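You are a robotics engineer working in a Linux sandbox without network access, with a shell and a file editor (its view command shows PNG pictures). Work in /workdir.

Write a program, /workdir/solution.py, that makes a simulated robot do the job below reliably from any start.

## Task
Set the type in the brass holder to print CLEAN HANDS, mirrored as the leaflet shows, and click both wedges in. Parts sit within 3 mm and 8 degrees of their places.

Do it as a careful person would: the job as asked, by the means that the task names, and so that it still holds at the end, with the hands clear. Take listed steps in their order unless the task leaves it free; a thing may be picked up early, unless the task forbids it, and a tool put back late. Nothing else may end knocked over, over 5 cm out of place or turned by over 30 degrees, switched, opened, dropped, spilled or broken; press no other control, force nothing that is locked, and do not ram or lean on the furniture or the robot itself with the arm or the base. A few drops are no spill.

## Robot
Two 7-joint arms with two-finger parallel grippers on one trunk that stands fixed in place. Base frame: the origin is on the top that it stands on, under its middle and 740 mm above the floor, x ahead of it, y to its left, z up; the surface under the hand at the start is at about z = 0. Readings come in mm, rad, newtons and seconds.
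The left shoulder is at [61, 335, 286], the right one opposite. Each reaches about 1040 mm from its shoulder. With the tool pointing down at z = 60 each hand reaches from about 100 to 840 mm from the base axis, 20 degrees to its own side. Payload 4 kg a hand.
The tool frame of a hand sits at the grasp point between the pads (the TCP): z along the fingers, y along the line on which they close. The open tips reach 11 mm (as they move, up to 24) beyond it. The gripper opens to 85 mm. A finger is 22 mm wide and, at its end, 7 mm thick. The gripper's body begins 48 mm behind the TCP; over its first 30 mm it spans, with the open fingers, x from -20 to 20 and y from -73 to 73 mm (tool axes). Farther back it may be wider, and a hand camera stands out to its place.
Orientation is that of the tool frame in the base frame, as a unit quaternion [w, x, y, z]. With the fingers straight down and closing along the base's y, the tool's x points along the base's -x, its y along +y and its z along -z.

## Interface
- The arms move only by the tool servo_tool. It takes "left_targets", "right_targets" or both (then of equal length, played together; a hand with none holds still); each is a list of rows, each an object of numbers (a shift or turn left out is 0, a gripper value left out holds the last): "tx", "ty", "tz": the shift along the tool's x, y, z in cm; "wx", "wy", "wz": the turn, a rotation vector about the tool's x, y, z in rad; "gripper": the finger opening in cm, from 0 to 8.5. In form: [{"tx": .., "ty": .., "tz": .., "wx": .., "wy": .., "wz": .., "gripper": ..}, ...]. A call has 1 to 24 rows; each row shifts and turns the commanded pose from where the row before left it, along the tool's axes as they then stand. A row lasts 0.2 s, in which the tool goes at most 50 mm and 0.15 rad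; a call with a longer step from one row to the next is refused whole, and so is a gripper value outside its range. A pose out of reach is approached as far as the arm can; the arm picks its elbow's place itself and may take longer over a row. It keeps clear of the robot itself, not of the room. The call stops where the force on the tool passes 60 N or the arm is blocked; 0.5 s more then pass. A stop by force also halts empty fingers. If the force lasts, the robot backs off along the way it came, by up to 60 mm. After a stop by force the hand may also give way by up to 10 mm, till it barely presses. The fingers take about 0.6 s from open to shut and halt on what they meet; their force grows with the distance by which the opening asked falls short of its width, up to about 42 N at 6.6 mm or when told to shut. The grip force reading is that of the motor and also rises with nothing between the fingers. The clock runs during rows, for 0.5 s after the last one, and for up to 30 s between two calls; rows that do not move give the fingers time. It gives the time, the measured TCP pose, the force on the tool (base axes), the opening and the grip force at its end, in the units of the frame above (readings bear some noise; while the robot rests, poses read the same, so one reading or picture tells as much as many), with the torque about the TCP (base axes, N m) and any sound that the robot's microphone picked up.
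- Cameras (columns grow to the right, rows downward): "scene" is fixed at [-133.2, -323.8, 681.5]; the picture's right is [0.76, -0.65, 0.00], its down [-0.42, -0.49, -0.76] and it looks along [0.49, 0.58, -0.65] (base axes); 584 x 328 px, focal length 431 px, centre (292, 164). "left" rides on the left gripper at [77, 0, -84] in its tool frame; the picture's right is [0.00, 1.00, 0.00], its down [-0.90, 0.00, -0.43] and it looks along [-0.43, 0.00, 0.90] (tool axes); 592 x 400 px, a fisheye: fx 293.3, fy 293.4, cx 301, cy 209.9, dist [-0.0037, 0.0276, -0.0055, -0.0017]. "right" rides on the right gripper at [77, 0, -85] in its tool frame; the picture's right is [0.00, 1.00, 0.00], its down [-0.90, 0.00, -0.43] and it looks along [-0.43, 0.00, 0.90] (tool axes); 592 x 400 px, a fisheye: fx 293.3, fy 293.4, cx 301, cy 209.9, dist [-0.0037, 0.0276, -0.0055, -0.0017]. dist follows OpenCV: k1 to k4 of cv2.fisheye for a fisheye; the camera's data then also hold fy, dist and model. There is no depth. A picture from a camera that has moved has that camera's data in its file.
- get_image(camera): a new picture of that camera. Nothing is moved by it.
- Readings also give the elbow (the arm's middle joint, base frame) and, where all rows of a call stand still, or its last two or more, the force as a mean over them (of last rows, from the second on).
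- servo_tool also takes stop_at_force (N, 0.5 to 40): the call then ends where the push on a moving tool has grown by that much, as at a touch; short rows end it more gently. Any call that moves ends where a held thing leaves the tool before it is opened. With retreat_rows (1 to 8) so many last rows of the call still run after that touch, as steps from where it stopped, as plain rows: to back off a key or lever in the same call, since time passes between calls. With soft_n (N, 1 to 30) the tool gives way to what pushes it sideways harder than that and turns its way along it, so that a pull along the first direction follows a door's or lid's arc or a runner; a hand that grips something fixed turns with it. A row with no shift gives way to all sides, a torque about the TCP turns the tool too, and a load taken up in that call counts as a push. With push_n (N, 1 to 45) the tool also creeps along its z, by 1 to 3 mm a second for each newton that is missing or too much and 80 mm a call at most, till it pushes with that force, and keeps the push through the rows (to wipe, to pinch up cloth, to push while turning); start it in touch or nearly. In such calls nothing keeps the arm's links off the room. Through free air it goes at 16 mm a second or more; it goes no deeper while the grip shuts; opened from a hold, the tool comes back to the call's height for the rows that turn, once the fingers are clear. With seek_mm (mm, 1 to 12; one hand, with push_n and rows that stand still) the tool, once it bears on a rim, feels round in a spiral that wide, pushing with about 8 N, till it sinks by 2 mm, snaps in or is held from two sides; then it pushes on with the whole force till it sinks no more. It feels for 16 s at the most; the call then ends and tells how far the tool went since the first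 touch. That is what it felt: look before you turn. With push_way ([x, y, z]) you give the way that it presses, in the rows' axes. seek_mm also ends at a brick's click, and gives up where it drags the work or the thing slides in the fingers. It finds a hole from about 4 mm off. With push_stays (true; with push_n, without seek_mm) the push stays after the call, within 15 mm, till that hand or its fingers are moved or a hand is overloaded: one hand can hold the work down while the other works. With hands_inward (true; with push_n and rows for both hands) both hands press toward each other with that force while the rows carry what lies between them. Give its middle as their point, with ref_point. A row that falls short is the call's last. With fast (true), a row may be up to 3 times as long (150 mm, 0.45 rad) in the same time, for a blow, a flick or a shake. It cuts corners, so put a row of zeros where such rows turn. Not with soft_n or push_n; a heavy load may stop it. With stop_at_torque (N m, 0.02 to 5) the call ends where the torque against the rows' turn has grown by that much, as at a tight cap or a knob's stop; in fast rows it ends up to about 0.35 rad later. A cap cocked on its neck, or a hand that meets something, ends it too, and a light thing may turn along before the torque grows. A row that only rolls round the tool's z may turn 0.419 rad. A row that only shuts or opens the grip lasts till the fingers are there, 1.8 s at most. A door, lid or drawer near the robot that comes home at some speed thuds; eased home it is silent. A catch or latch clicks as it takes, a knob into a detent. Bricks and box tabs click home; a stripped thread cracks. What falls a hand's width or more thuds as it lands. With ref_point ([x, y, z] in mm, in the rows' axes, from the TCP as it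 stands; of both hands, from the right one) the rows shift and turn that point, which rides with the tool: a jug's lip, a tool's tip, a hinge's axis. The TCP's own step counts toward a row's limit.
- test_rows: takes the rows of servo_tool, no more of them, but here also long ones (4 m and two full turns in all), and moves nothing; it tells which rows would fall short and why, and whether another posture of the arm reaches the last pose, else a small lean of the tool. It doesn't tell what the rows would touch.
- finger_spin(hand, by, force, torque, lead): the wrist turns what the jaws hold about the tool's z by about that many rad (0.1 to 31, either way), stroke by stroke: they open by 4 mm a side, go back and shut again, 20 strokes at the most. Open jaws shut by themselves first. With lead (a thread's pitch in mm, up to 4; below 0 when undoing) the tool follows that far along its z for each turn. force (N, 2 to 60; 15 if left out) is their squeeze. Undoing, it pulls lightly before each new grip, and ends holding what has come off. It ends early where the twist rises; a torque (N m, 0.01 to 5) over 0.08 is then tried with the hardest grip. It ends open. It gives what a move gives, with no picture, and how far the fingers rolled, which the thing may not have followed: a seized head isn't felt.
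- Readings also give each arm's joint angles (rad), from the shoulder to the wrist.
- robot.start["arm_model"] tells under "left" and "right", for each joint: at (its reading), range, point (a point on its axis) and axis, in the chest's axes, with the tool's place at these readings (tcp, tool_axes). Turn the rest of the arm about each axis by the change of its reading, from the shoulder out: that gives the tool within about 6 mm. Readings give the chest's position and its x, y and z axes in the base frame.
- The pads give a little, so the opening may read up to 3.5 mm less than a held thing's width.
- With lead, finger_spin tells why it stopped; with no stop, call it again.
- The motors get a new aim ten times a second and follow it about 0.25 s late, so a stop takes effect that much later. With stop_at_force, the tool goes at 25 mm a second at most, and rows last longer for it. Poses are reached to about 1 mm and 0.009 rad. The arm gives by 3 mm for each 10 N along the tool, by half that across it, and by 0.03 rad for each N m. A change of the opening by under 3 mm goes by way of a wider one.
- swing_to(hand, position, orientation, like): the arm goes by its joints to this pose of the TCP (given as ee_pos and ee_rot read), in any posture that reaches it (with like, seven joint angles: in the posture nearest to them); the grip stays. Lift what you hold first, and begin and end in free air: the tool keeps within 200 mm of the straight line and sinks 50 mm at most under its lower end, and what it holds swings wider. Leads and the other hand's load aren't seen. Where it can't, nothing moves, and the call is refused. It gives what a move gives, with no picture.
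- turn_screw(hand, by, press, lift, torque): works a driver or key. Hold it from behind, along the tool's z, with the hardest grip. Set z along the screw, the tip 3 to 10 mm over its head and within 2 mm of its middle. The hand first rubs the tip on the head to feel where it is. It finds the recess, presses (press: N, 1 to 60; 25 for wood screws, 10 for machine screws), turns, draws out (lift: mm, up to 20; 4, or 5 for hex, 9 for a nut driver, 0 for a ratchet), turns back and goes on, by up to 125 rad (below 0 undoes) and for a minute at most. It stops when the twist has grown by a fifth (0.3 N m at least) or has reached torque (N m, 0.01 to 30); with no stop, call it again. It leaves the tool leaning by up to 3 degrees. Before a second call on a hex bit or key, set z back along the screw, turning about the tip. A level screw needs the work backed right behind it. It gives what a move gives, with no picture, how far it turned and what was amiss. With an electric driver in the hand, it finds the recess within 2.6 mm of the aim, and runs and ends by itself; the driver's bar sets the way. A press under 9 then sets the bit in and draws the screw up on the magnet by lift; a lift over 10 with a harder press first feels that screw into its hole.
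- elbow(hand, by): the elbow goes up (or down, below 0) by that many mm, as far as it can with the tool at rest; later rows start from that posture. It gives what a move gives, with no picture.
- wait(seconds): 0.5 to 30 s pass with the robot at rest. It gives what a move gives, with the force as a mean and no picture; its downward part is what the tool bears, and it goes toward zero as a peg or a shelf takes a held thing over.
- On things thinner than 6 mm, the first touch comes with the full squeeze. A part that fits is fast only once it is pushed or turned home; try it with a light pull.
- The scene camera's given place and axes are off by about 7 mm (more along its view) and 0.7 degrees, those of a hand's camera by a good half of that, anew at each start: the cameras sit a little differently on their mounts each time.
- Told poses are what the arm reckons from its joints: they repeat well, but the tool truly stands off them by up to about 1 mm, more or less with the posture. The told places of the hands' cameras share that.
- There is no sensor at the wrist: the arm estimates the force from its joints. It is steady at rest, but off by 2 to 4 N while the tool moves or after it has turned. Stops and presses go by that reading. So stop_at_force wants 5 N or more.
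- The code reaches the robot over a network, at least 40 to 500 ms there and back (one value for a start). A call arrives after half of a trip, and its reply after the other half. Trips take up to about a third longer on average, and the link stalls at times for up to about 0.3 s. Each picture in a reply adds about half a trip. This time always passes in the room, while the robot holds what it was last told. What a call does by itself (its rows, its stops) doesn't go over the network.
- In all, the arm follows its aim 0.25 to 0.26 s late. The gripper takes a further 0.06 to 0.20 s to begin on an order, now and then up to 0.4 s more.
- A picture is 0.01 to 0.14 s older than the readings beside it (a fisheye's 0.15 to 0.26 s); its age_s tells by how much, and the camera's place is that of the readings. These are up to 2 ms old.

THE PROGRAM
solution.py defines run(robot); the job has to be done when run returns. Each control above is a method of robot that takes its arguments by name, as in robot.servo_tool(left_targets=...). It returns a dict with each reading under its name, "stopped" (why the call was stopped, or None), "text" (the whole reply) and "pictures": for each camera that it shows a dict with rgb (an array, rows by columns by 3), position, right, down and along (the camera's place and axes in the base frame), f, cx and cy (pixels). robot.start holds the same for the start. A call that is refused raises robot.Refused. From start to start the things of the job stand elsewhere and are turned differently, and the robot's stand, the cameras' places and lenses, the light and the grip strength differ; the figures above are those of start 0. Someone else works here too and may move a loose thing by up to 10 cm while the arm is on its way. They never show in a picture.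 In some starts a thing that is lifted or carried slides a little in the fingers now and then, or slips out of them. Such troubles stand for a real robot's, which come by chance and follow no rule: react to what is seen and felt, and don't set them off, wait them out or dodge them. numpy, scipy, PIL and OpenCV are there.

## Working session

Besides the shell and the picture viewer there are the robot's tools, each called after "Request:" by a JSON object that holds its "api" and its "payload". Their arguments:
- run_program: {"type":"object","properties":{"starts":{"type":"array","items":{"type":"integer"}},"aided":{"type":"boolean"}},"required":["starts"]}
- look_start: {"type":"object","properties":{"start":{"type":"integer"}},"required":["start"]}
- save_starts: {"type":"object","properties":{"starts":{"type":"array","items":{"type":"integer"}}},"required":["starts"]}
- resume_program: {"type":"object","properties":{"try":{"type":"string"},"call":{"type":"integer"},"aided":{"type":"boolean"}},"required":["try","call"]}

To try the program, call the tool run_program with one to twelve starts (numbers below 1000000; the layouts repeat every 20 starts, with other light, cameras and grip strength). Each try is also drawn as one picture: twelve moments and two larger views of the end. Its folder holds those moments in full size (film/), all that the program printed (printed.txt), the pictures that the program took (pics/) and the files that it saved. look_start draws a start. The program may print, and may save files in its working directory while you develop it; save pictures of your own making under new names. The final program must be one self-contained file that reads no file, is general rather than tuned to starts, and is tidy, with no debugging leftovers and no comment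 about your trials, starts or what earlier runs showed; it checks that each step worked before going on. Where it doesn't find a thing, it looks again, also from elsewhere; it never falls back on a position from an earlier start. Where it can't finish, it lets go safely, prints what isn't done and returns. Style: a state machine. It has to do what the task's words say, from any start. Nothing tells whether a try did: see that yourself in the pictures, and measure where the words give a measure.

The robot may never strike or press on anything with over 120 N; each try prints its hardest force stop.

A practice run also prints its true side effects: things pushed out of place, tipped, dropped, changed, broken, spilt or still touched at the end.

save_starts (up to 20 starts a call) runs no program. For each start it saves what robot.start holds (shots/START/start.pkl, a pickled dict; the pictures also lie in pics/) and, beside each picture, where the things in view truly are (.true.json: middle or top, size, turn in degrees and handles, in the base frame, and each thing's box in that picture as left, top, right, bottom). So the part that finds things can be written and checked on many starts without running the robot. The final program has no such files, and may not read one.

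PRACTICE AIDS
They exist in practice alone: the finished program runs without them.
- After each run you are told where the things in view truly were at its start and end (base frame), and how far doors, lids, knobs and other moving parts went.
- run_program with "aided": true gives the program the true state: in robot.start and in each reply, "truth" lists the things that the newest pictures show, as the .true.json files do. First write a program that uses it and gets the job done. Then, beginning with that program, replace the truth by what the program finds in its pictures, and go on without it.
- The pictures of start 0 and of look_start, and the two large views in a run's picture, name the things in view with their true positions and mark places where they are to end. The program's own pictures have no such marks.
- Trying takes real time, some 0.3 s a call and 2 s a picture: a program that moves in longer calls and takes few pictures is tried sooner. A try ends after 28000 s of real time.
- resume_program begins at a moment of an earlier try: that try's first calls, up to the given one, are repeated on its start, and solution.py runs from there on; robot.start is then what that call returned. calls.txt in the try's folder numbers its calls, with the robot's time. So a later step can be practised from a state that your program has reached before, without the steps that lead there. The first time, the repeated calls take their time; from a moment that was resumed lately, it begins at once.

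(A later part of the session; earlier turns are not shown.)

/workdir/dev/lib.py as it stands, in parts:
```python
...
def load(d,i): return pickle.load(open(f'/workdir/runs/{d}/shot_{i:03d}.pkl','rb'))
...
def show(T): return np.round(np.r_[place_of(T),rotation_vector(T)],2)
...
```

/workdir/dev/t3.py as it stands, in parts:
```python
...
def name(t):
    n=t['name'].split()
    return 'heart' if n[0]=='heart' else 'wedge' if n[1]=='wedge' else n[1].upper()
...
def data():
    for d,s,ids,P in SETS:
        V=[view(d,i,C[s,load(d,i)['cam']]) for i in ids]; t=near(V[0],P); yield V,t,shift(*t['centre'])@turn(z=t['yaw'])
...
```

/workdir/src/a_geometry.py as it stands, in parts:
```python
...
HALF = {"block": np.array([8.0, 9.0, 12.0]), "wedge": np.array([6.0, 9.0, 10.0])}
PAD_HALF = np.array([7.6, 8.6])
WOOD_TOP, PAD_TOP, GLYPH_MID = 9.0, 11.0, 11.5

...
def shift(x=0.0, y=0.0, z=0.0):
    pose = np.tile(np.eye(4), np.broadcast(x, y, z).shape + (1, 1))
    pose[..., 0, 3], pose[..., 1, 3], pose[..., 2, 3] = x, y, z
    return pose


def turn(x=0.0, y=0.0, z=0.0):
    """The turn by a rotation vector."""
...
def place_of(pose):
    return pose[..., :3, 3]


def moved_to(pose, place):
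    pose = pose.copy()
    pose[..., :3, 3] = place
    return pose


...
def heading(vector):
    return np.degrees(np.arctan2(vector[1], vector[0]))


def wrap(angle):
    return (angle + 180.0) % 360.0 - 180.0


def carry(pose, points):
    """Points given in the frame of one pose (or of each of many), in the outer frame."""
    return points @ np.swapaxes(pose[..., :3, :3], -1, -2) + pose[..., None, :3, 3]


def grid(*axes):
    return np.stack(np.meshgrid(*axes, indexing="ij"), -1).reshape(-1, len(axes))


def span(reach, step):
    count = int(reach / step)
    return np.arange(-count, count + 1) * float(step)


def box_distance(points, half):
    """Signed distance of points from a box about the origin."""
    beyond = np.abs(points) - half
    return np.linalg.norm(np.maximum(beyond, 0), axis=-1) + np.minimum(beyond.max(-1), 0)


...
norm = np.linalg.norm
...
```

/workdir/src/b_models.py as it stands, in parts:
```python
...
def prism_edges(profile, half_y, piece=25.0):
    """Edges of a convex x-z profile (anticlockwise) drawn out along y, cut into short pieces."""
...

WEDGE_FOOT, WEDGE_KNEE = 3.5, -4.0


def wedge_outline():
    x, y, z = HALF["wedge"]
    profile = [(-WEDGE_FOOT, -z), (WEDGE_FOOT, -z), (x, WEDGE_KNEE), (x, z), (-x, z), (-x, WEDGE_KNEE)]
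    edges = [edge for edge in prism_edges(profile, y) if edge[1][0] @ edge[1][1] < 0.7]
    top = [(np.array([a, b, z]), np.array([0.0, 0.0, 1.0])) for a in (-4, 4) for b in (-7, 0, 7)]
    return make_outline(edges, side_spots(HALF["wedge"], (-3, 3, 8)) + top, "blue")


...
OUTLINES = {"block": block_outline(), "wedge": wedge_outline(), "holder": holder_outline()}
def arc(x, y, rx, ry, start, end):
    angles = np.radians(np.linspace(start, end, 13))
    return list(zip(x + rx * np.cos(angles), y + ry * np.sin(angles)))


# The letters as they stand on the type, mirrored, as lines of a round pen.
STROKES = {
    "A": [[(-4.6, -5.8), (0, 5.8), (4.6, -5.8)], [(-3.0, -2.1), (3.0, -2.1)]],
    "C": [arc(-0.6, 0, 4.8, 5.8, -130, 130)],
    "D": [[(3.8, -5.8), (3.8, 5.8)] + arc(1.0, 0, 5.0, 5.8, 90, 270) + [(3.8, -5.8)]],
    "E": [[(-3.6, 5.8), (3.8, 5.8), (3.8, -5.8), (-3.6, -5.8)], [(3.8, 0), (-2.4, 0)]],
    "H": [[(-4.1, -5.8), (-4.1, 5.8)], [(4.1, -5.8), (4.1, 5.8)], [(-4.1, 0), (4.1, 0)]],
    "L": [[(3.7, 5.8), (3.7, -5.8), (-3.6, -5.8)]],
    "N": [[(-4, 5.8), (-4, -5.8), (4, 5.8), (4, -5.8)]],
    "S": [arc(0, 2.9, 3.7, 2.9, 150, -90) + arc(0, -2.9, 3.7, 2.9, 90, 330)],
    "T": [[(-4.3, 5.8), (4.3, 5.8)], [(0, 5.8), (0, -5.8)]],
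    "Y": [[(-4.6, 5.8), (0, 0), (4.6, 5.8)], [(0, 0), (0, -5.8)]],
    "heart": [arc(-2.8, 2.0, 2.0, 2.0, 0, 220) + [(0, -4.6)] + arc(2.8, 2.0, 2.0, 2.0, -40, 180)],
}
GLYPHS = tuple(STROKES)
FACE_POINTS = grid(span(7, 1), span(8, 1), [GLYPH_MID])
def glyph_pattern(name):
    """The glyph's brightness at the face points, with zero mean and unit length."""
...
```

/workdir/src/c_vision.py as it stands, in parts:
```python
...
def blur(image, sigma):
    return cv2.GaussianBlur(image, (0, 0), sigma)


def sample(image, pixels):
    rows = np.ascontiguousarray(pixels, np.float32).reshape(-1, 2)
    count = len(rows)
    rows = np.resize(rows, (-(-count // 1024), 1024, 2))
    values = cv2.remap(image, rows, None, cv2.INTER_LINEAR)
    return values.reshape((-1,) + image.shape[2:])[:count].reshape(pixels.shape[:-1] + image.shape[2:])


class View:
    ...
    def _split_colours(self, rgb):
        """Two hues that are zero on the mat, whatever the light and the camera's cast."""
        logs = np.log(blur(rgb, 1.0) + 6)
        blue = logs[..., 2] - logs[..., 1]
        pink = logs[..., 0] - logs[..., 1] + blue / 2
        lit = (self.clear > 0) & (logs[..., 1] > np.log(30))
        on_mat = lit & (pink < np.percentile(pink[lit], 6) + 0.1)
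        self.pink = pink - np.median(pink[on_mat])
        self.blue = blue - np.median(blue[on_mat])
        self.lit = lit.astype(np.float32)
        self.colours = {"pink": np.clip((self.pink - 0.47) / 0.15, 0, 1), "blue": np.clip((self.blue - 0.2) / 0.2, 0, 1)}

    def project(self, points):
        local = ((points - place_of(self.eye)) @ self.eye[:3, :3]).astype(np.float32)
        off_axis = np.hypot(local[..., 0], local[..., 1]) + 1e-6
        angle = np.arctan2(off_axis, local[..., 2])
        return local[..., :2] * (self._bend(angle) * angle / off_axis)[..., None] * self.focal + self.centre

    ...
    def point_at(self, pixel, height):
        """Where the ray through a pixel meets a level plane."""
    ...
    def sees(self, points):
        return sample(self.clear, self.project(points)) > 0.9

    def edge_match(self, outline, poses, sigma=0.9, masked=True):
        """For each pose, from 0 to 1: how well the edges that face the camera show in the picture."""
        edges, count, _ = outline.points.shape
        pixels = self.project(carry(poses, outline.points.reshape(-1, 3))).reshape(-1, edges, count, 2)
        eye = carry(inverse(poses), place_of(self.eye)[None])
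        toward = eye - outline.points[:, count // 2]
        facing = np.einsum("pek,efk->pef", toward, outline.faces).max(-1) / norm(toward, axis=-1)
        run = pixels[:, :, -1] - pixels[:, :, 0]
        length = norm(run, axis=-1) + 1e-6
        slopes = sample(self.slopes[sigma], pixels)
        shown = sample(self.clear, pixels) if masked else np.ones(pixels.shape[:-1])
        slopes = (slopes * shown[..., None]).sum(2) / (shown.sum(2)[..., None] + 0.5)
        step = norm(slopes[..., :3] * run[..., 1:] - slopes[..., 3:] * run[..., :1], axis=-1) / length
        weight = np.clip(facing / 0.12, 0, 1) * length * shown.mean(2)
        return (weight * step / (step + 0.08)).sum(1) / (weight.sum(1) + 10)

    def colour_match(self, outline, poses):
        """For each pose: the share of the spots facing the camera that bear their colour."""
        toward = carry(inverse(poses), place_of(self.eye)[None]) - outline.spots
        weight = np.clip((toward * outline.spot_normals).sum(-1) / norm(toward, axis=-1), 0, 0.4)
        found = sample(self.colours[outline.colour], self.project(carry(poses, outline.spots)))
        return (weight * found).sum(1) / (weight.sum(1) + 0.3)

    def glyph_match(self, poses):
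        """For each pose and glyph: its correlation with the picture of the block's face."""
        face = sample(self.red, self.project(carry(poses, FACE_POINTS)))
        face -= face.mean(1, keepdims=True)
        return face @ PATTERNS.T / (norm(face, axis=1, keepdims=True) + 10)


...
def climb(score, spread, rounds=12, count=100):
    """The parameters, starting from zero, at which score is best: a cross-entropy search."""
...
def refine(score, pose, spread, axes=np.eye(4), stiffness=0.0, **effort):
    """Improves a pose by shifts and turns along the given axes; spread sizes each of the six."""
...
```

View /tmp/a.png

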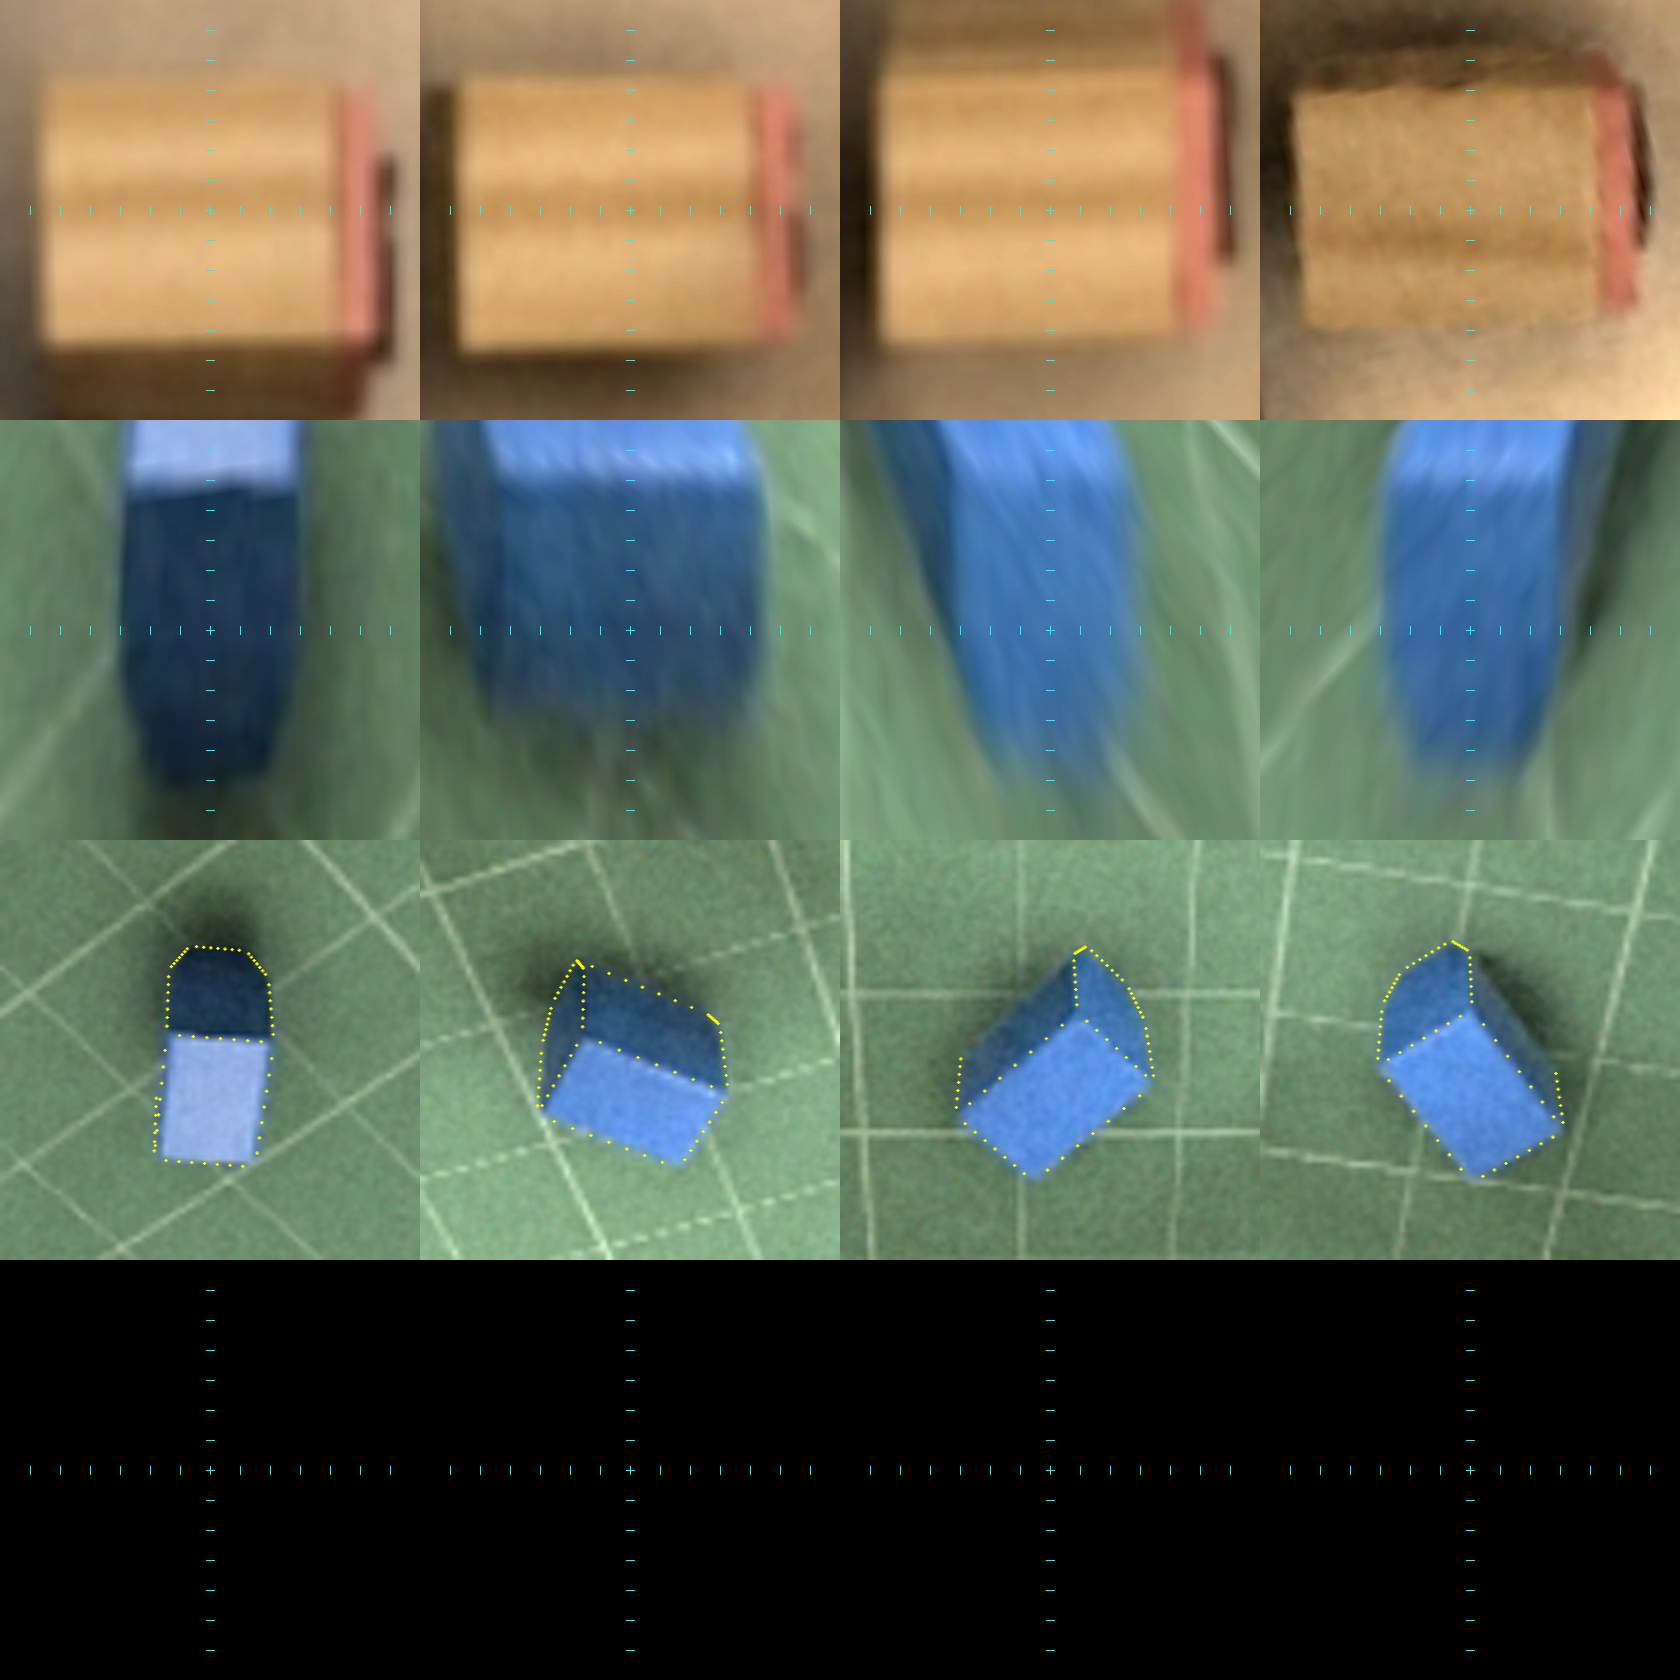

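```bash
cd /workdir; python3 - <<'E'
s=open('src/a_geometry.py').read()
s=s.replace("np.array([7.6, 8.6])","np.array([7.5, 8.5])").replace("9.0, 11.0, 11.5","8.0, 10.5, 11.25")
open('src/a_geometry.py','w').write(s)
s=open('src/b_models.py').read()
s=s.replace('''WEDGE_FOOT, WEDGE_KNEE = 3.5, -4.0


''','').replace('''    profile = [(-WEDGE_FOOT, -z), (WEDGE_FOOT, -z), (x, WEDGE_KNEE), (x, z), (-x, z), (-x, WEDGE_KNEE)]
    edges = [edge for edge in prism_edges(profile, y) if edge[1][0] @ edge[1][1] < 0.7]
''','''    edges = prism_edges([(-3.8, -z), (3.8, -z), (x, -3), (5.7, z), (-5.7, z), (-x, -3)], y)
''')
open('src/b_models.py','w').write(s)
E
cd dev; cat > t6.py <<'E'
from t3 import *
import lib
from scipy.optimize import minimize
B=OUTLINES['block']
F={'A':(lambda a,b,c:[[(-a,-b),(0,b),(a,-b)],[(-a*(b-c)/2/b,c),(a*(b-c)/2/b,c)]],[4.6,5.8,-2.1]),
 'C':(lambda x,a,b,e:[arc(x,0,a,b,-e*20,e*20)],[-.3,5,5.6,6.5]),
 'D':(lambda s,x,a,b:[[(s,-b),(s,b)]+arc(x,0,a,b,90,270)+[(s,-b)]],[4,1,5.3,5.8]),
 'E':(lambda a,b,m:[[(-a,b),(a,b),(a,-b),(-a,-b)],[(a,0),(m,0)]],[3.7,5.8,-2.4]),
 'H':(lambda a,b:[[(-a,-b),(-a,b)],[(a,-b),(a,b)],[(-a,0),(a,0)]],[4.1,5.8]),
 'L':(lambda a,b:[[(a,b),(a,-b),(-a,-b)]],[3.7,5.8]),
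 'N':(lambda a,b:[[(-a,b),(-a,-b),(a,b),(a,-b)]],[4,5.8]),
 'S':(lambda a,b,e:[arc(0,b,a,b,e*20,-90)+arc(0,-b,a,b,90,180+e*20)],[3.7,2.9,7.5]),
 'T':(lambda a,b:[[(-a,b),(a,b)],[(0,b),(0,-b)]],[4.3,5.8]),
 'Y':(lambda a,b,c:[[(-a,b),(0,c),(a,b)],[(0,c),(0,-b)]],[4.6,5.8,0]),
 'heart':(lambda x,y,r,p:[arc(-x,y,r,r,0,220)+[(0,p)]+arc(x,y,r,r,-40,180)],[2.8,2.3,2,-4.4])}
D=[(V,name(t),refine(lambda P:np.mean([v.edge_match(B,P) for v in V],0),T0,[.7,.7,0,0,0,2])[0]) for V,t,T0 in data()]
for n,(f,x0) in F.items():
    S=[(v,T) for V,m,T in D if m==n for v in V]
    faces=[sample(v.red,v.project(carry(T,FACE_POINTS))) for v,T in S]; faces=np.array([(a-a.mean())/norm(a-a.mean()) for a in faces])
    def sc(X):
        out=[]
        for x in X:
            lib.STROKES[n]=f(*(x+x0)); out.append((faces@lib.glyph_pattern(n)).mean())
        return np.array(out)
    x=climb(sc,[.3]*len(x0),rounds=7,count=42); print(n,len(S),np.round(x+x0,2),sc([x*0,x]).round(3))
E
python3 t6.py; python3 t3.py
```

```text
A 6 [ 4.6   5.81 -1.99] [0.92 0.92]
C 6 [-0.53  4.89  5.8   6.52] [0.84  0.856]
D 7 [3.87 1.24 5.29 5.83] [0.891 0.899]
E 1 [ 3.37  5.78 -2.59] [0.878 0.89 ]
H 1 [3.91 5.6 ] [0.952 0.959]
L 1 [3.27 5.99] [0.904 0.948]
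N 2 [3.89 5.71] [0.923 0.927]
S 1 [3.44 2.85 7.65] [0.925 0.936]
T 1 [4.69 5.99] [0.909 0.914]
Y 1 [4.3  5.81 0.01] [0.919 0.926]
heart 1 [ 2.95  2.51  2.19 -3.92] [0.931 0.947]
heart 1 edge [-0.99 -0.89 -0.44] 0.69 glyph-edge [-0.11  0.1   0.91] 0.899 next 0.56
N 1 edge [1.2  0.78 0.  ] 0.67 glyph-edge [-0.22  0.16 -0.31] 0.933 next 0.82
A 1 edge [-0.93  0.32 -0.44] 0.7 glyph-edge [-0.28  0.17  1.16] 0.957 next 0.47
E 1 edge [-0.67  0.26 -0.37] 0.69 glyph-edge [-0.44  0.24  0.55] 0.929 next 0.67
L 1 edge [-0.78  1.06 -0.4 ] 0.67 glyph-edge [-0.42 -0.03  0.39] 0.949 next 0.67
S 1 edge [-0.46  0.9  -1.06] 0.67 glyph-edge [-0.15 -0.09  2.16] 0.922 next 0.59
N 1 edge [ 0.42 -1.21 -0.35] 0.68 glyph-edge [-0.28 -0.15  0.51] 0.931 next 0.79
A 1 edge [-1.14 -0.39  1.08] 0.66 glyph-edge [-0.14 -0.05 -0.82] 0.952 next 0.47
H 1 edge [-0.73  0.86 -1.37] 0.52 glyph-edge [-0.   -0.15  1.05] 0.938 next 0.85
Y 1 edge [-1.03  0.37  0.14] 0.67 glyph-edge [-0.31  0.15  0.07] 0.935 next 0.65
T 1 edge [-0.9   0.03  0.48] 0.68 glyph-edge [-0.24 -0.12 -0.22] 0.921 next 0.54
D 1 edge [ 0.35 -1.35 -1.49] 0.5 glyph-edge [ 0.2   0.08 -0.21] 0.948 next 0.65
A 4 edge [-0.78 -0.83  1.27] 0.61 glyph-edge [-0.2  -0.   -0.69] 0.908 next 0.45
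C 3 edge [-0.67  0.92  0.19] 0.61 glyph-edge [ 0.2  -0.15  0.23] 0.884 next 0.58
D 3 edge [0.15 1.29 0.82] 0.62 glyph-edge [-0.06  0.03 -0.65] 0.869 next 0.61
C 3 edge [ 0.43  0.33 -1.97] 0.67 glyph-edge [-0.2  -0.25  1.76] 0.834 next 0.58
D 3 edge [-0.38  1.33  0.65] 0.62 glyph-edge [-0.06 -0.28 -0.78] 0.886 next 0.56
```

```bash
cd /workdir; python3 - <<'E'
s=open('src/b_models.py').read()
a=s.index('STROKES = {'); b=s.index('GLYPHS =')
s=s[:a]+'''STROKES = {
    "A": [[(-4.6, -5.8), (0, 5.8), (4.6, -5.8)], [(-3.1, -2.0), (3.1, -2.0)]],
    "C": [arc(-0.5, 0, 4.9, 5.8, -130, 130)],
    "D": [[(3.9, -5.8), (3.9, 5.8)] + arc(1.2, 0, 5.3, 5.8, 90, 270) + [(3.9, -5.8)]],
    "E": [[(-3.5, 5.8), (3.5, 5.8), (3.5, -5.8), (-3.5, -5.8)], [(3.5, 0), (-2.4, 0)]],
    "H": [[(-4, -5.8), (-4, 5.8)], [(4, -5.8), (4, 5.8)], [(-4, 0), (4, 0)]],
    "L": [[(3.5, 5.8), (3.5, -5.8), (-3.5, -5.8)]],
    "N": [[(-4, 5.8), (-4, -5.8), (4, 5.8), (4, -5.8)]],
    "S": [arc(0, 2.9, 3.5, 2.9, 153, -90) + arc(0, -2.9, 3.5, 2.9, 90, 333)],
    "T": [[(-4.6, 5.8), (4.6, 5.8)], [(0, 5.8), (0, -5.8)]],
    "Y": [[(-4.4, 5.8), (0, 0), (4.4, 5.8)], [(0, 0), (0, -5.8)]],
    "heart": [arc(-2.9, 2.4, 2.2, 2.2, 0, 220) + [(0, -4.0)] + arc(2.9, 2.4, 2.2, 2.2, -40, 180)],
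}
'''+s[b:]
open('src/b_models.py','w').write(s)
s=open('src/c_vision.py').read()
s=s.replace('''        self.colours = {"pink": np.clip((self.pink - 0.47) / 0.15, 0, 1), "blue": np.clip((self.blue - 0.2) / 0.2, 0, 1)}
''','''        self.colours = {"pink": np.clip((self.pink - 0.47) / 0.15, 0, 1),
                        "blue": np.clip((self.blue - 0.3) / 0.15, 0, 1)}
''')
s=s.replace('''    def edge_match(''','''    def covers(self, pose, half, pixel):
        """Whether a box at this pose hides the pixel."""
        corners = self.project(carry(pose, grid(*zip(-half, half)))).astype(np.float32)
        return cv2.pointPolygonTest(cv2.convexHull(corners), tuple(map(float, pixel)), False) >= 0

    def patches(self):
        """Patches in the colour of a part: (colour, middle pixel, area in pixels)."""
        masks = {"pink": self.pink > 0.54, "blue": self.blue > 0.42,
                 "wood": (self.pink > 0.35) & (self.blue < blur(self.blue, 15) - 0.07)}
        for colour, mask in masks.items():
            mask = cv2.morphologyEx((mask * self.lit).astype(np.uint8), cv2.MORPH_OPEN, np.ones((2, 2)))
            if colour == "pink":
                mask = cv2.morphologyEx(mask, cv2.MORPH_CLOSE, np.ones((5, 5)))
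            _, _, stats, middles = cv2.connectedComponentsWithStats(mask)
            for area, middle in zip(stats[1:, cv2.CC_STAT_AREA], middles[1:]):
                yield colour, middle, area

    def edge_match(''')
s+='''

def likeness(views, kind, poses, sigma=0.9, masked=True):
    outline = OUTLINES[kind]
    return np.mean([view.edge_match(outline, poses, sigma, masked) + 0.3 * view.colour_match(outline, poses)
                    for view in views], 0)


def legibility(views, poses):
    return np.mean([view.glyph_match(poses) for view in views], 0)


def part_score(views, kind, name, masked=True):
    """The score for poses of a part; a block's glyph counts where its name is known."""
    if name not in GLYPHS:
        return lambda poses: likeness(views, kind, poses, masked=masked)
    column = GLYPHS.index(name)
    return lambda poses: likeness(views, kind, poses, masked=masked) + 0.5 * legibility(views, poses)[:, column]


def poses_round(place, reach, step, yaws):
    """Level poses on a grid about a place."""
    x, y, yaw = grid(span(reach, step), span(reach, step), yaws).T
    return shift(place[0] + x, place[1] + y, place[2]) @ turn(z=yaw)


def best_views(views, place, count=3):
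    """The nearest views that show the place free of the fingers."""
    margin = place + np.array([(0, 0, 0), (9, 0, 0), (-9, 0, 0), (0, 9, 0), (0, -9, 0)])
    showing = sorted((norm(place_of(view.eye) - place), i) for i, view in enumerate(views) if view.sees(margin).all())
    return [views[i] for distance, i in showing[:count] if distance < 1.35 * showing[0][0]]


def top_view(views, test, height):
    """The level rectangle round the largest area that passes a colour test: (pose, half sizes)."""
    xs, ys = np.arange(0, 750, 3.0), np.arange(-650, 750, 3.0)
    points = grid(xs, ys, [height])
    passed, shown = np.zeros(len(points)), np.zeros(len(points))
    for view in views:
        pixels = view.project(points)
        weight = sample(view.lit, pixels) * (100 / norm(points - place_of(view.eye), axis=1)) ** 4
        passed += weight * sample(test(view).astype(np.float32), pixels)
        shown += weight
    mask = ndimage.binary_opening((passed > 0.5 * shown + 1e-4).reshape(len(xs), len(ys)), iterations=1)
    labels, count = ndimage.label(ndimage.binary_closing(mask, iterations=2))
    if not count:
        return None, np.zeros(2)
    largest = labels.ravel() == 1 + np.bincount(labels.ravel())[1:].argmax()
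    (x, y), (length, width), yaw = cv2.minAreaRect(points[largest, :2].astype(np.float32))
    if length < width:
        length, width, yaw = width, length, yaw + 90
    return shift(x, y, height) @ turn(z=yaw), np.array([length, width]) / 2
'''
open('src/c_vision.py','w').write(s)
E
cat > src/d_scene.py <<'E'


# ---------------------------------------------------------------- what is where

RESTS = (np.eye(4), turn(x=90), turn(y=90), turn(x=180))    # standing, on either side, upside down
LEVEL = np.array([1, 1, 0, 0, 0, 3.0])                      # spreads of a search that keeps a part level
LEAFLET_LEAN = 0.5      # the leaflet leans back from just behind the mat by so much for each mm of height
MAST = (np.zeros(2), 90.0, 120.0)                           # the robot's middle post: axis, radius, height


@dataclass(eq=False)
class Part:
    kind: str
    pose: np.ndarray
    name: str = None        # the glyph or "wedge"; None for a block whose face is not read yet
    match: float = 0.0
    closely_seen: bool = False
    failures: int = 0

    @property
    def place(self):
        return place_of(self.pose)

    @property
    def standing(self):
        return self.pose[2, 2] > 0.985


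def resting_height(kind, rest):
    return np.abs(rest[2, :3]) @ HALF[kind]


def read_block(views, poses):
    """The standing block, among and near these poses, whose face reads best."""
    scores = legibility(views, poses)
    found = []
    for column in np.argsort(-scores.max(0))[:2]:
        score = part_score(views, "block", GLYPHS[column])
        pose, _ = refine(score, poses[scores[:, column].argmax()], 0.7 * LEVEL, rounds=7, count=56)
        found.append(Part("block", pose, GLYPHS[column], float(legibility(views, pose[None])[0, column])))
    return max(found, key=lambda part: part.match)


class Scene:
    def __init__(self):
        self.mat, self.mat_half = None, None
        self.holder = None
        self.loose = []
        self.seated = []    # parts in the holder; their poses are in its frame

    def find_mat(self, views):
        self.mat, self.mat_half = top_view(views, lambda view: (view.pink < 0.17) & (view.blue < 0.3), MAT_TOP)
        return self.mat_half[1] > 100

    def find_holder(self, views):
        """Finds the holder anywhere by its brass."""
        pose, half = top_view(views, lambda view: (np.abs(view.pink - 0.26) < 0.1) & (view.blue < -0.1), HOLDER_TOP)
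        if np.abs(half - HOLDER_HALF[:2]).max() > 20:
            return False
        views = best_views(views, place_of(pose))
        self.holder = pose
        return bool(views) and self.track_holder(views, 16) and self.orient_holder(views)

    def orient_holder(self, views):
        """Turns the holder's frame so that its x runs toward the dots."""
        def dots(pose):
            around = [carry(pose, grid(DOT_X + span(3, 1), y + span(3, 1), [0])) for y in SLOT_Y]
            return sum(sample(view.blue, view.project(points)).max() for view in views for points in around)

        self.holder = max((self.holder, self.holder @ turn(z=180)), key=dots)
        return True

    def track_holder(self, views, reach=6):
        """Measures the holder afresh near its last place; False if it isn't there."""
        def score(poses, sigma=0.9):
            return np.mean([view.edge_match(OUTLINES["holder"], poses, sigma) for view in views], 0)

        level = moved_to(self.holder, np.append(self.holder[:2, 3], HOLDER_TOP))
        poses = level @ poses_round(np.zeros(3), reach, 2, span(reach / 2, 1.5))
        pose = poses[np.concatenate([score(some, 2.0) for some in np.array_split(poses, 1 + reach // 2)]).argmax()]
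        pose, match = refine(score, pose, [0.8, 0.8, 0.6, 0, 0, 0.6], stiffness=3e-4)
        self.holder_match = match
        if match > 0.45:
            self.holder = pose
        return match > 0.45

    def on_mat(self, place):
        """How far a place lies inside the mat's edge."""
        return -box_distance(carry(inverse(self.mat), np.atleast_2d(place))[:, :2], self.mat_half)

    def off_holder(self, place):
        return box_distance(carry(inverse(self.holder), np.atleast_2d(place))[:, :2], HOLDER_HALF[:2])

    @property
    def leaflet_foot(self):
        return self.mat[0, 3] + self.mat_half[1] + 8

    def floors(self, place):
        """The heights at which something near this place may rest."""
        inside, apart = self.on_mat(place)[0], self.off_holder(place)[0]
        heights = [height for height, possible in (
            (MAT_TOP, inside > -14 and apart > -6), (0.0, inside < 14 and apart > -6),
            (HOLDER_TOP - SLOT_DEPTH, apart < 0), (HOLDER_TOP, apart < 10)) if possible]
        return heights

    def within_bench(self, place):
        return (self.on_mat(place)[0] > -130 and 60 < place[0] < self.leaflet_foot + 5
                and norm(place[:2] - MAST[0]) > MAST[1] - 15)

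    def boxes(self):
        """Every known part as (part, pose, half sizes)."""
        return ([(part, part.pose, HALF[part.kind]) for part in self.loose]
                + [(part, self.holder @ part.pose, HALF[part.kind]) for part in self.seated])

    def explains(self, view, colour, pixel):
        boxes = [(pose, half + 2.5) for _, pose, half in self.boxes()]
        if colour == "blue":
            boxes += [(self.holder @ shift(DOT_X, y), np.array([6.0, 6.0, 1.0])) for y in SLOT_Y]
        if colour == "wood":
            boxes.append((self.holder @ shift(z=-HOLDER_HALF[2]), HOLDER_HALF + 5))
        return any(view.covers(pose, half, pixel) for pose, half in boxes)

    def scan(self, views, farthest=400.0):
        """Adds the parts that the views show and that are not known yet."""
        seeds = []
        for view in views:
            for colour, pixel, area in view.patches():
                place = view.point_at(pixel, 22.0)
                distance = norm(place - place_of(view.eye))
                least = {"pink": 8, "blue": 60, "wood": 120}[colour]
                if least < area * (distance / view.focal[0]) ** 2 < 1200 and distance < farthest \\
                        and self.within_bench(place):
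                    seeds.append((colour == "wood", -area, len(seeds), colour, view, pixel, place))
        tried = []
        for *_, colour, view, pixel, place in sorted(seeds):
            if self.explains(view, colour, pixel) or sum(norm(place - other) < 10 for other in tried) > 1:
                continue
            tried.append(place)
            part = self.identify(views, view, colour, pixel)
            if part and all(norm(part.place - place_of(pose)) > 11 for _, pose, _ in self.boxes()):
                self.loose.append(part)

    def identify(self, views, view, colour, pixel):
        """The part that best explains a coloured patch, or None."""
        kind = "wedge" if colour == "blue" else "block"
        place = view.point_at(pixel, 22.0)
        views = best_views(views, place)
        if not views:
            return None
        floors = self.floors(place)
        upright = None
        if colour == "pink":
            depth = shift(z=-PAD_TOP)
            upright = max((read_block(views, poses_round(view.point_at(pixel, floor + 12 + PAD_TOP), 4.5, 1.5,
                                                         np.arange(0, 360, 10)) @ depth)
                           for floor in floors), key=lambda part: part.match)
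            if upright.match > 0.75 and len(views) > 1:
                return upright
        fits = []
        for rest, floor in itertools.product(RESTS[kind == "block":], floors):
            height = resting_height(kind, rest)
            anchor = np.array([0, 0, PAD_TOP - 1 if colour == "pink" else 0.0])
            anchor_height = floor + height + rest[2, :3] @ anchor
            middle = view.point_at(pixel, anchor_height + (height / 2 if abs(rest[2, 2]) < 0.5 else 0))
            poses = poses_round(np.append(middle[:2], anchor_height), 6, 2, np.arange(0, 360, 12)) @ rest @ shift(*-anchor)
            pose = poses[likeness(views, kind, poses, 2.0).argmax()]
            fits.append(refine(part_score(views, kind, None), pose, 1.2 * LEVEL, rounds=8, count=70))
        pose, match = max(fits, key=lambda fit: fit[1])
        if upright and upright.match > 0.68 and likeness(views, kind, upright.pose[None])[0] > match - 0.05:
            return upright
        return Part(kind, pose, "wedge" if kind == "wedge" else None, match) if match > 0.5 else None
E
cd dev; sed -i "s/\[a-c\]/[a-d]/" lib.py; cat >> lib.py <<'E'
def name(t):
    n=t['name'].split()
    return 'heart' if n[0]=='heart' else 'wedge' if n[1]=='wedge' else 'holder' if 'holder' in n else n[1].upper()
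def compare(parts,truth):
    seen=set()
    for p in parts:
        t=min(truth,key=lambda t:norm(p.place[:2]-t['centre'][:2])); d=p.place-t['centre']; seen.add(id(t))
        dy=wrap(heading(p.pose[:3,0])-t['yaw']); dy=(dy+90)%180-90 if p.name in SAME_UPSIDE_DOWN else dy
        bad=norm(d)>4 or (p.standing and (p.name!=name(t) or abs(dy)>6)) or p.standing!=(t['tilt']<10)
        print('  ','BAD' if bad else '   ',p.name,name(t),p.place.round(),d.round(1),round(dy,1) if p.standing else 'lying',t['tilt'],round(p.match,2))
    for t in truth:
        if id(t) not in seen: print('   MISSED',t)
E
cat > t7.py <<'E'
from lib import *
C=pickle.load(open('/tmp/C.pkl','rb'))
for s in (0,10,14):
    d=f'006_start{s}'; ids=[0,1,2,3,4,5,10,11,12,13]
    S=Scene(); t=time.time(); V=[view(d,i) for i in ids]
    print(S.find_mat(V),show(S.mat),S.mat_half,S.find_holder(V),show(S.holder),S.holder_match,time.time()-t)
    V=[view(d,i,C[s,load(d,i)['cam']]) for i in ids]
    print(S.find_mat(V),show(S.mat),S.mat_half,S.find_holder(V),show(S.holder),S.holder_match)
    t=time.time(); S.scan(V); print('scan',time.time()-t)
    T={}
    for v in V:
        for x in v.truth: T[(x['name'],)+tuple(x['centre'])]=x
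    compare(S.loose,list(T.values()))
E
python3 t7.py
```

```text
Traceback (most recent call last):
  File "/workdir/dev/t7.py", line 1, in <module>
    from lib import *
  File "/workdir/dev/lib.py", line 2, in <module>
    for f in sorted(glob.glob('/workdir/src/[a-d]*.py')): exec(compile(open(f).read(),f,'exec'))
                                                               ~~~~~~~^^^^^^^^^^^^^^^^^^^^^^^^^
  File "/workdir/src/d_scene.py", line 131
    if least < area * (distance / view.focal[0]) ** 2 < 1200 and distance < farthest \\
                                                                                      ^
SyntaxError: unexpected character after line continuation character
```

```bash
cd /workdir; python3 - <<'E'
s=open('src/d_scene.py').read()
s=s.replace('''                if least < area * (distance / view.focal[0]) ** 2 < 1200 and distance < farthest \\\\
                        and self.within_bench(place):
''','''                size = area * (distance / view.focal[0]) ** 2
                if least < size < 1200 and distance < farthest and self.within_bench(place):
''')
open('src/d_scene.py','w').write(s)
E
cd dev; python3 t7.py
```

```text
True [361.5 137.5   6.    0.    0.   90. ] [397.5 166.5] True [307.   137.04  19.03   0.     0.   -89.74] 0.6635966366964839 1.2316889762878418
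True [358.5 134.5   6.    0.    0.   90. ] [397.49993896 169.49996948] True [304.66 134.77  22.85   0.     0.   -89.88] 0.666010971868994
scan 3.4939587116241455
       Y Y [398.   4.  18.] [-0.2  0.4  0. ] 0.3 0 0.77
       wedge wedge [254. -82.  16.] [-0.7  1.   0. ] -0.3 0 0.82
       S S [234. 190.  18.] [0.1 0.7 0. ] -1.6 0 0.86
       A A [416.  58.  18.] [0.  0.9 0. ] 0.8 0 0.79
       wedge wedge [459. 197.  16.] [0.2 0.4 0. ] -0.4 0 0.86
       C C [228. 399.  18.] [-0.2  0.3  0. ] -0.2 0 0.86
       N N [232. 100.  18.] [0.3 0.3 0. ] -0.1 0 0.84
       N N [418. -84.  18.] [-0.5  0.8  0. ] -0.2 0 0.76
       E E [411. 377.  18.] [0.2 0.6 0. ] -0.3 0 0.8
       A A [392. 265.  18.] [-0.1  0.4  0. ] 0.0 0 0.83
       H H [173.  50.  12.] [-0.2  0.4 -0. ] -0.9 0 0.9
       L L [368. 158.  18.] [-0.   0.7  0. ] -0.5 0 0.81
       D D [170. 183.  12.] [0.3 1.  0. ] -1.2 0 0.95
       heart heart [500.  -5.  18.] [0.6 0.4 0. ] 0.8 0 0.83
       T T [341. 265.  18.] [0.2 0.9 0. ] 0.7 0 0.82
       None heart [169.   6.   9.] [-0.9  0.3  0. ] lying 90 0.55
   MISSED {'name': 'green work mat', 'centre': [359.0, 134.0, 3.0], 'size': [800.0, 340.0, 6.0], 'yaw': -90.0, 'tilt': 0, 'foot_top_z': [0.0, 6.0]}
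   MISSED {'name': 'brass type holder', 'centre': [304.0, 134.0, 14.0], 'size': [132.0, 78.0, 16.0], 'yaw': -90.0, 'tilt': 0, 'foot_top_z': [6.0, 22.0]}
True [306. -17.   6.   0.   0.  90.] [398.99993896 170.99996948] True [250.7  -16.57  24.97  -0.    -0.   -90.13] 0.6597704685730669 1.23923659324646
True [307.5 -17.    6.    0.    0.   90. ] [398.99993896 169.49996948] True [252.78 -16.27  22.25  -0.    -0.   -90.28] 0.6589566553627892
scan 6.825174331665039
       E E [411. 122.  18.] [-1.5 -0.6  0. ] -0.2 0 0.74
       Y Y [ 347. -147.   18.] [-1.3 -0.8  0. ] -0.7 0 0.79
       wedge wedge [208. 206.  16.] [-1.3 -0.1  0. ] 1.0 0 0.84
   BAD None A [365. 234.  15.] [-2.6  2.2 -3. ] lying 0 0.61
       D D [423. 202.  18.] [-1.2 -0.4  0. ] -0.3 0 0.85
       H H [ 422. -178.   18.] [-0.9 -1.1  0. ] 0.7 0 0.79
       L L [376. -82.  18.] [-1.1 -0.7  0. ] -0.5 0 0.78
   BAD None N [455. -41.  14.] [ 0.6 -5.6 -4. ] lying 0 0.61
       heart heart [387.  46.  18.] [-1.2 -0.3  0. ] 0.9 0 0.86
       C C [246. 246.  18.] [-1.4  0.  -0. ] -0.3 0 0.75
       wedge wedge [335. 296.  16.] [-1.9 -0.1  0. ] -0.9 0 0.87
       heart heart [172. -78.  18.] [-2.1 -0.3  0. ] 2.9 0 0.85
       T T [290. 114.  18.] [-1.4 -0.2  0. ] -0.1 0 0.75
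       A A [ 195. -219.   18.] [-0.3 -0.9  0. ] -1.0 0 0.81
       None N [ 123. -213.    8.] [-0.4 -0.6  0. ] lying 90 0.62
       None S [120.  70.   8.] [-1.9  0.1  0. ] lying 90 0.54
   MISSED {'name': 'green work mat', 'centre': [309.0, -16.0, 3.0], 'size': [800.0, 340.0, 6.0], 'yaw': -90.0, 'tilt': 0, 'foot_top_z': [0.0, 6.0]}
   MISSED {'name': 'brass type holder', 'centre': [254.0, -16.0, 14.0], 'size': [132.0, 78.0, 16.0], 'yaw': -90.0, 'tilt': 0, 'foot_top_z': [6.0, 22.0]}
True [307.5  32.5   6.    0.    0.   90. ] [394.49993896 169.49996948] True [247.42  36.71  23.85  -0.    -0.   -90.03] 0.4884619796380381 1.1234521865844727
True [307.5  34.    6.    0.    0.   90. ] [398.99993896 169.49996948] True [254.52  34.    22.42   0.     0.   -89.88] 0.6744672009311821
scan 6.311809062957764
       A A [ 217. -218.   18.] [-0.7  0.1  0. ] -0.2 0 0.87
       Y Y [348. -96.  18.] [-0.2 -0.4  0. ] 0.8 0 0.8
       E E [148.  27.  18.] [ 0.  -0.6  0. ] -1.1 0 0.88
       heart heart [379. -93.  18.] [-0.  -0.5  0. ] -1.2 0 0.83
       wedge wedge [342. 275.  16.] [-0.3 -0.3  0. ] 0.1 0 0.88
       A A [390.  33.  18.] [ 0.5 -0.   0. ] 0.5 0 0.75
       wedge wedge [182. 132.  16.] [ 0.  -0.7  0. ] 0.1 0 0.86
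       N N [323. -29.  18.] [-0.  -0.1  0. ] -0.9 0 0.74
       C C [424. -37.  18.] [0.4 0.2 0. ] -0.8 0 0.79
       H H [436. 151.  18.] [ 0.5 -0.7  0. ] 0.5 0 0.83
       N N [320. 224.  18.] [-0.2 -0.3  0. ] 0.1 0 0.84
       D D [338. 113.  18.] [-0.1 -0.3  0. ] -0.2 0 0.78
       heart heart [411.  96.  18.] [ 0.1 -0.3  0. ] -0.4 0 0.92
       T T [291. 164.  18.] [ 0.2 -0.4  0. ] -0.1 0 0.81
       L L [144. -74.  18.] [-0.3 -0.6  0. ] 1.3 0 0.8
       None S [ 123. -205.    9.] [-0.9 -0.5  0. ] lying 90 0.66
   MISSED {'name': 'green work mat', 'centre': [309.0, 34.0, 3.0], 'size': [800.0, 340.0, 6.0], 'yaw': -90.0, 'tilt': 0, 'foot_top_z': [0.0, 6.0]}
   MISSED {'name': 'brass type holder', 'centre': [254.0, 34.0, 14.0], 'size': [132.0, 78.0, 16.0], 'yaw': -90.0, 'tilt': 0, 'foot_top_z': [6.0, 22.0]}
```

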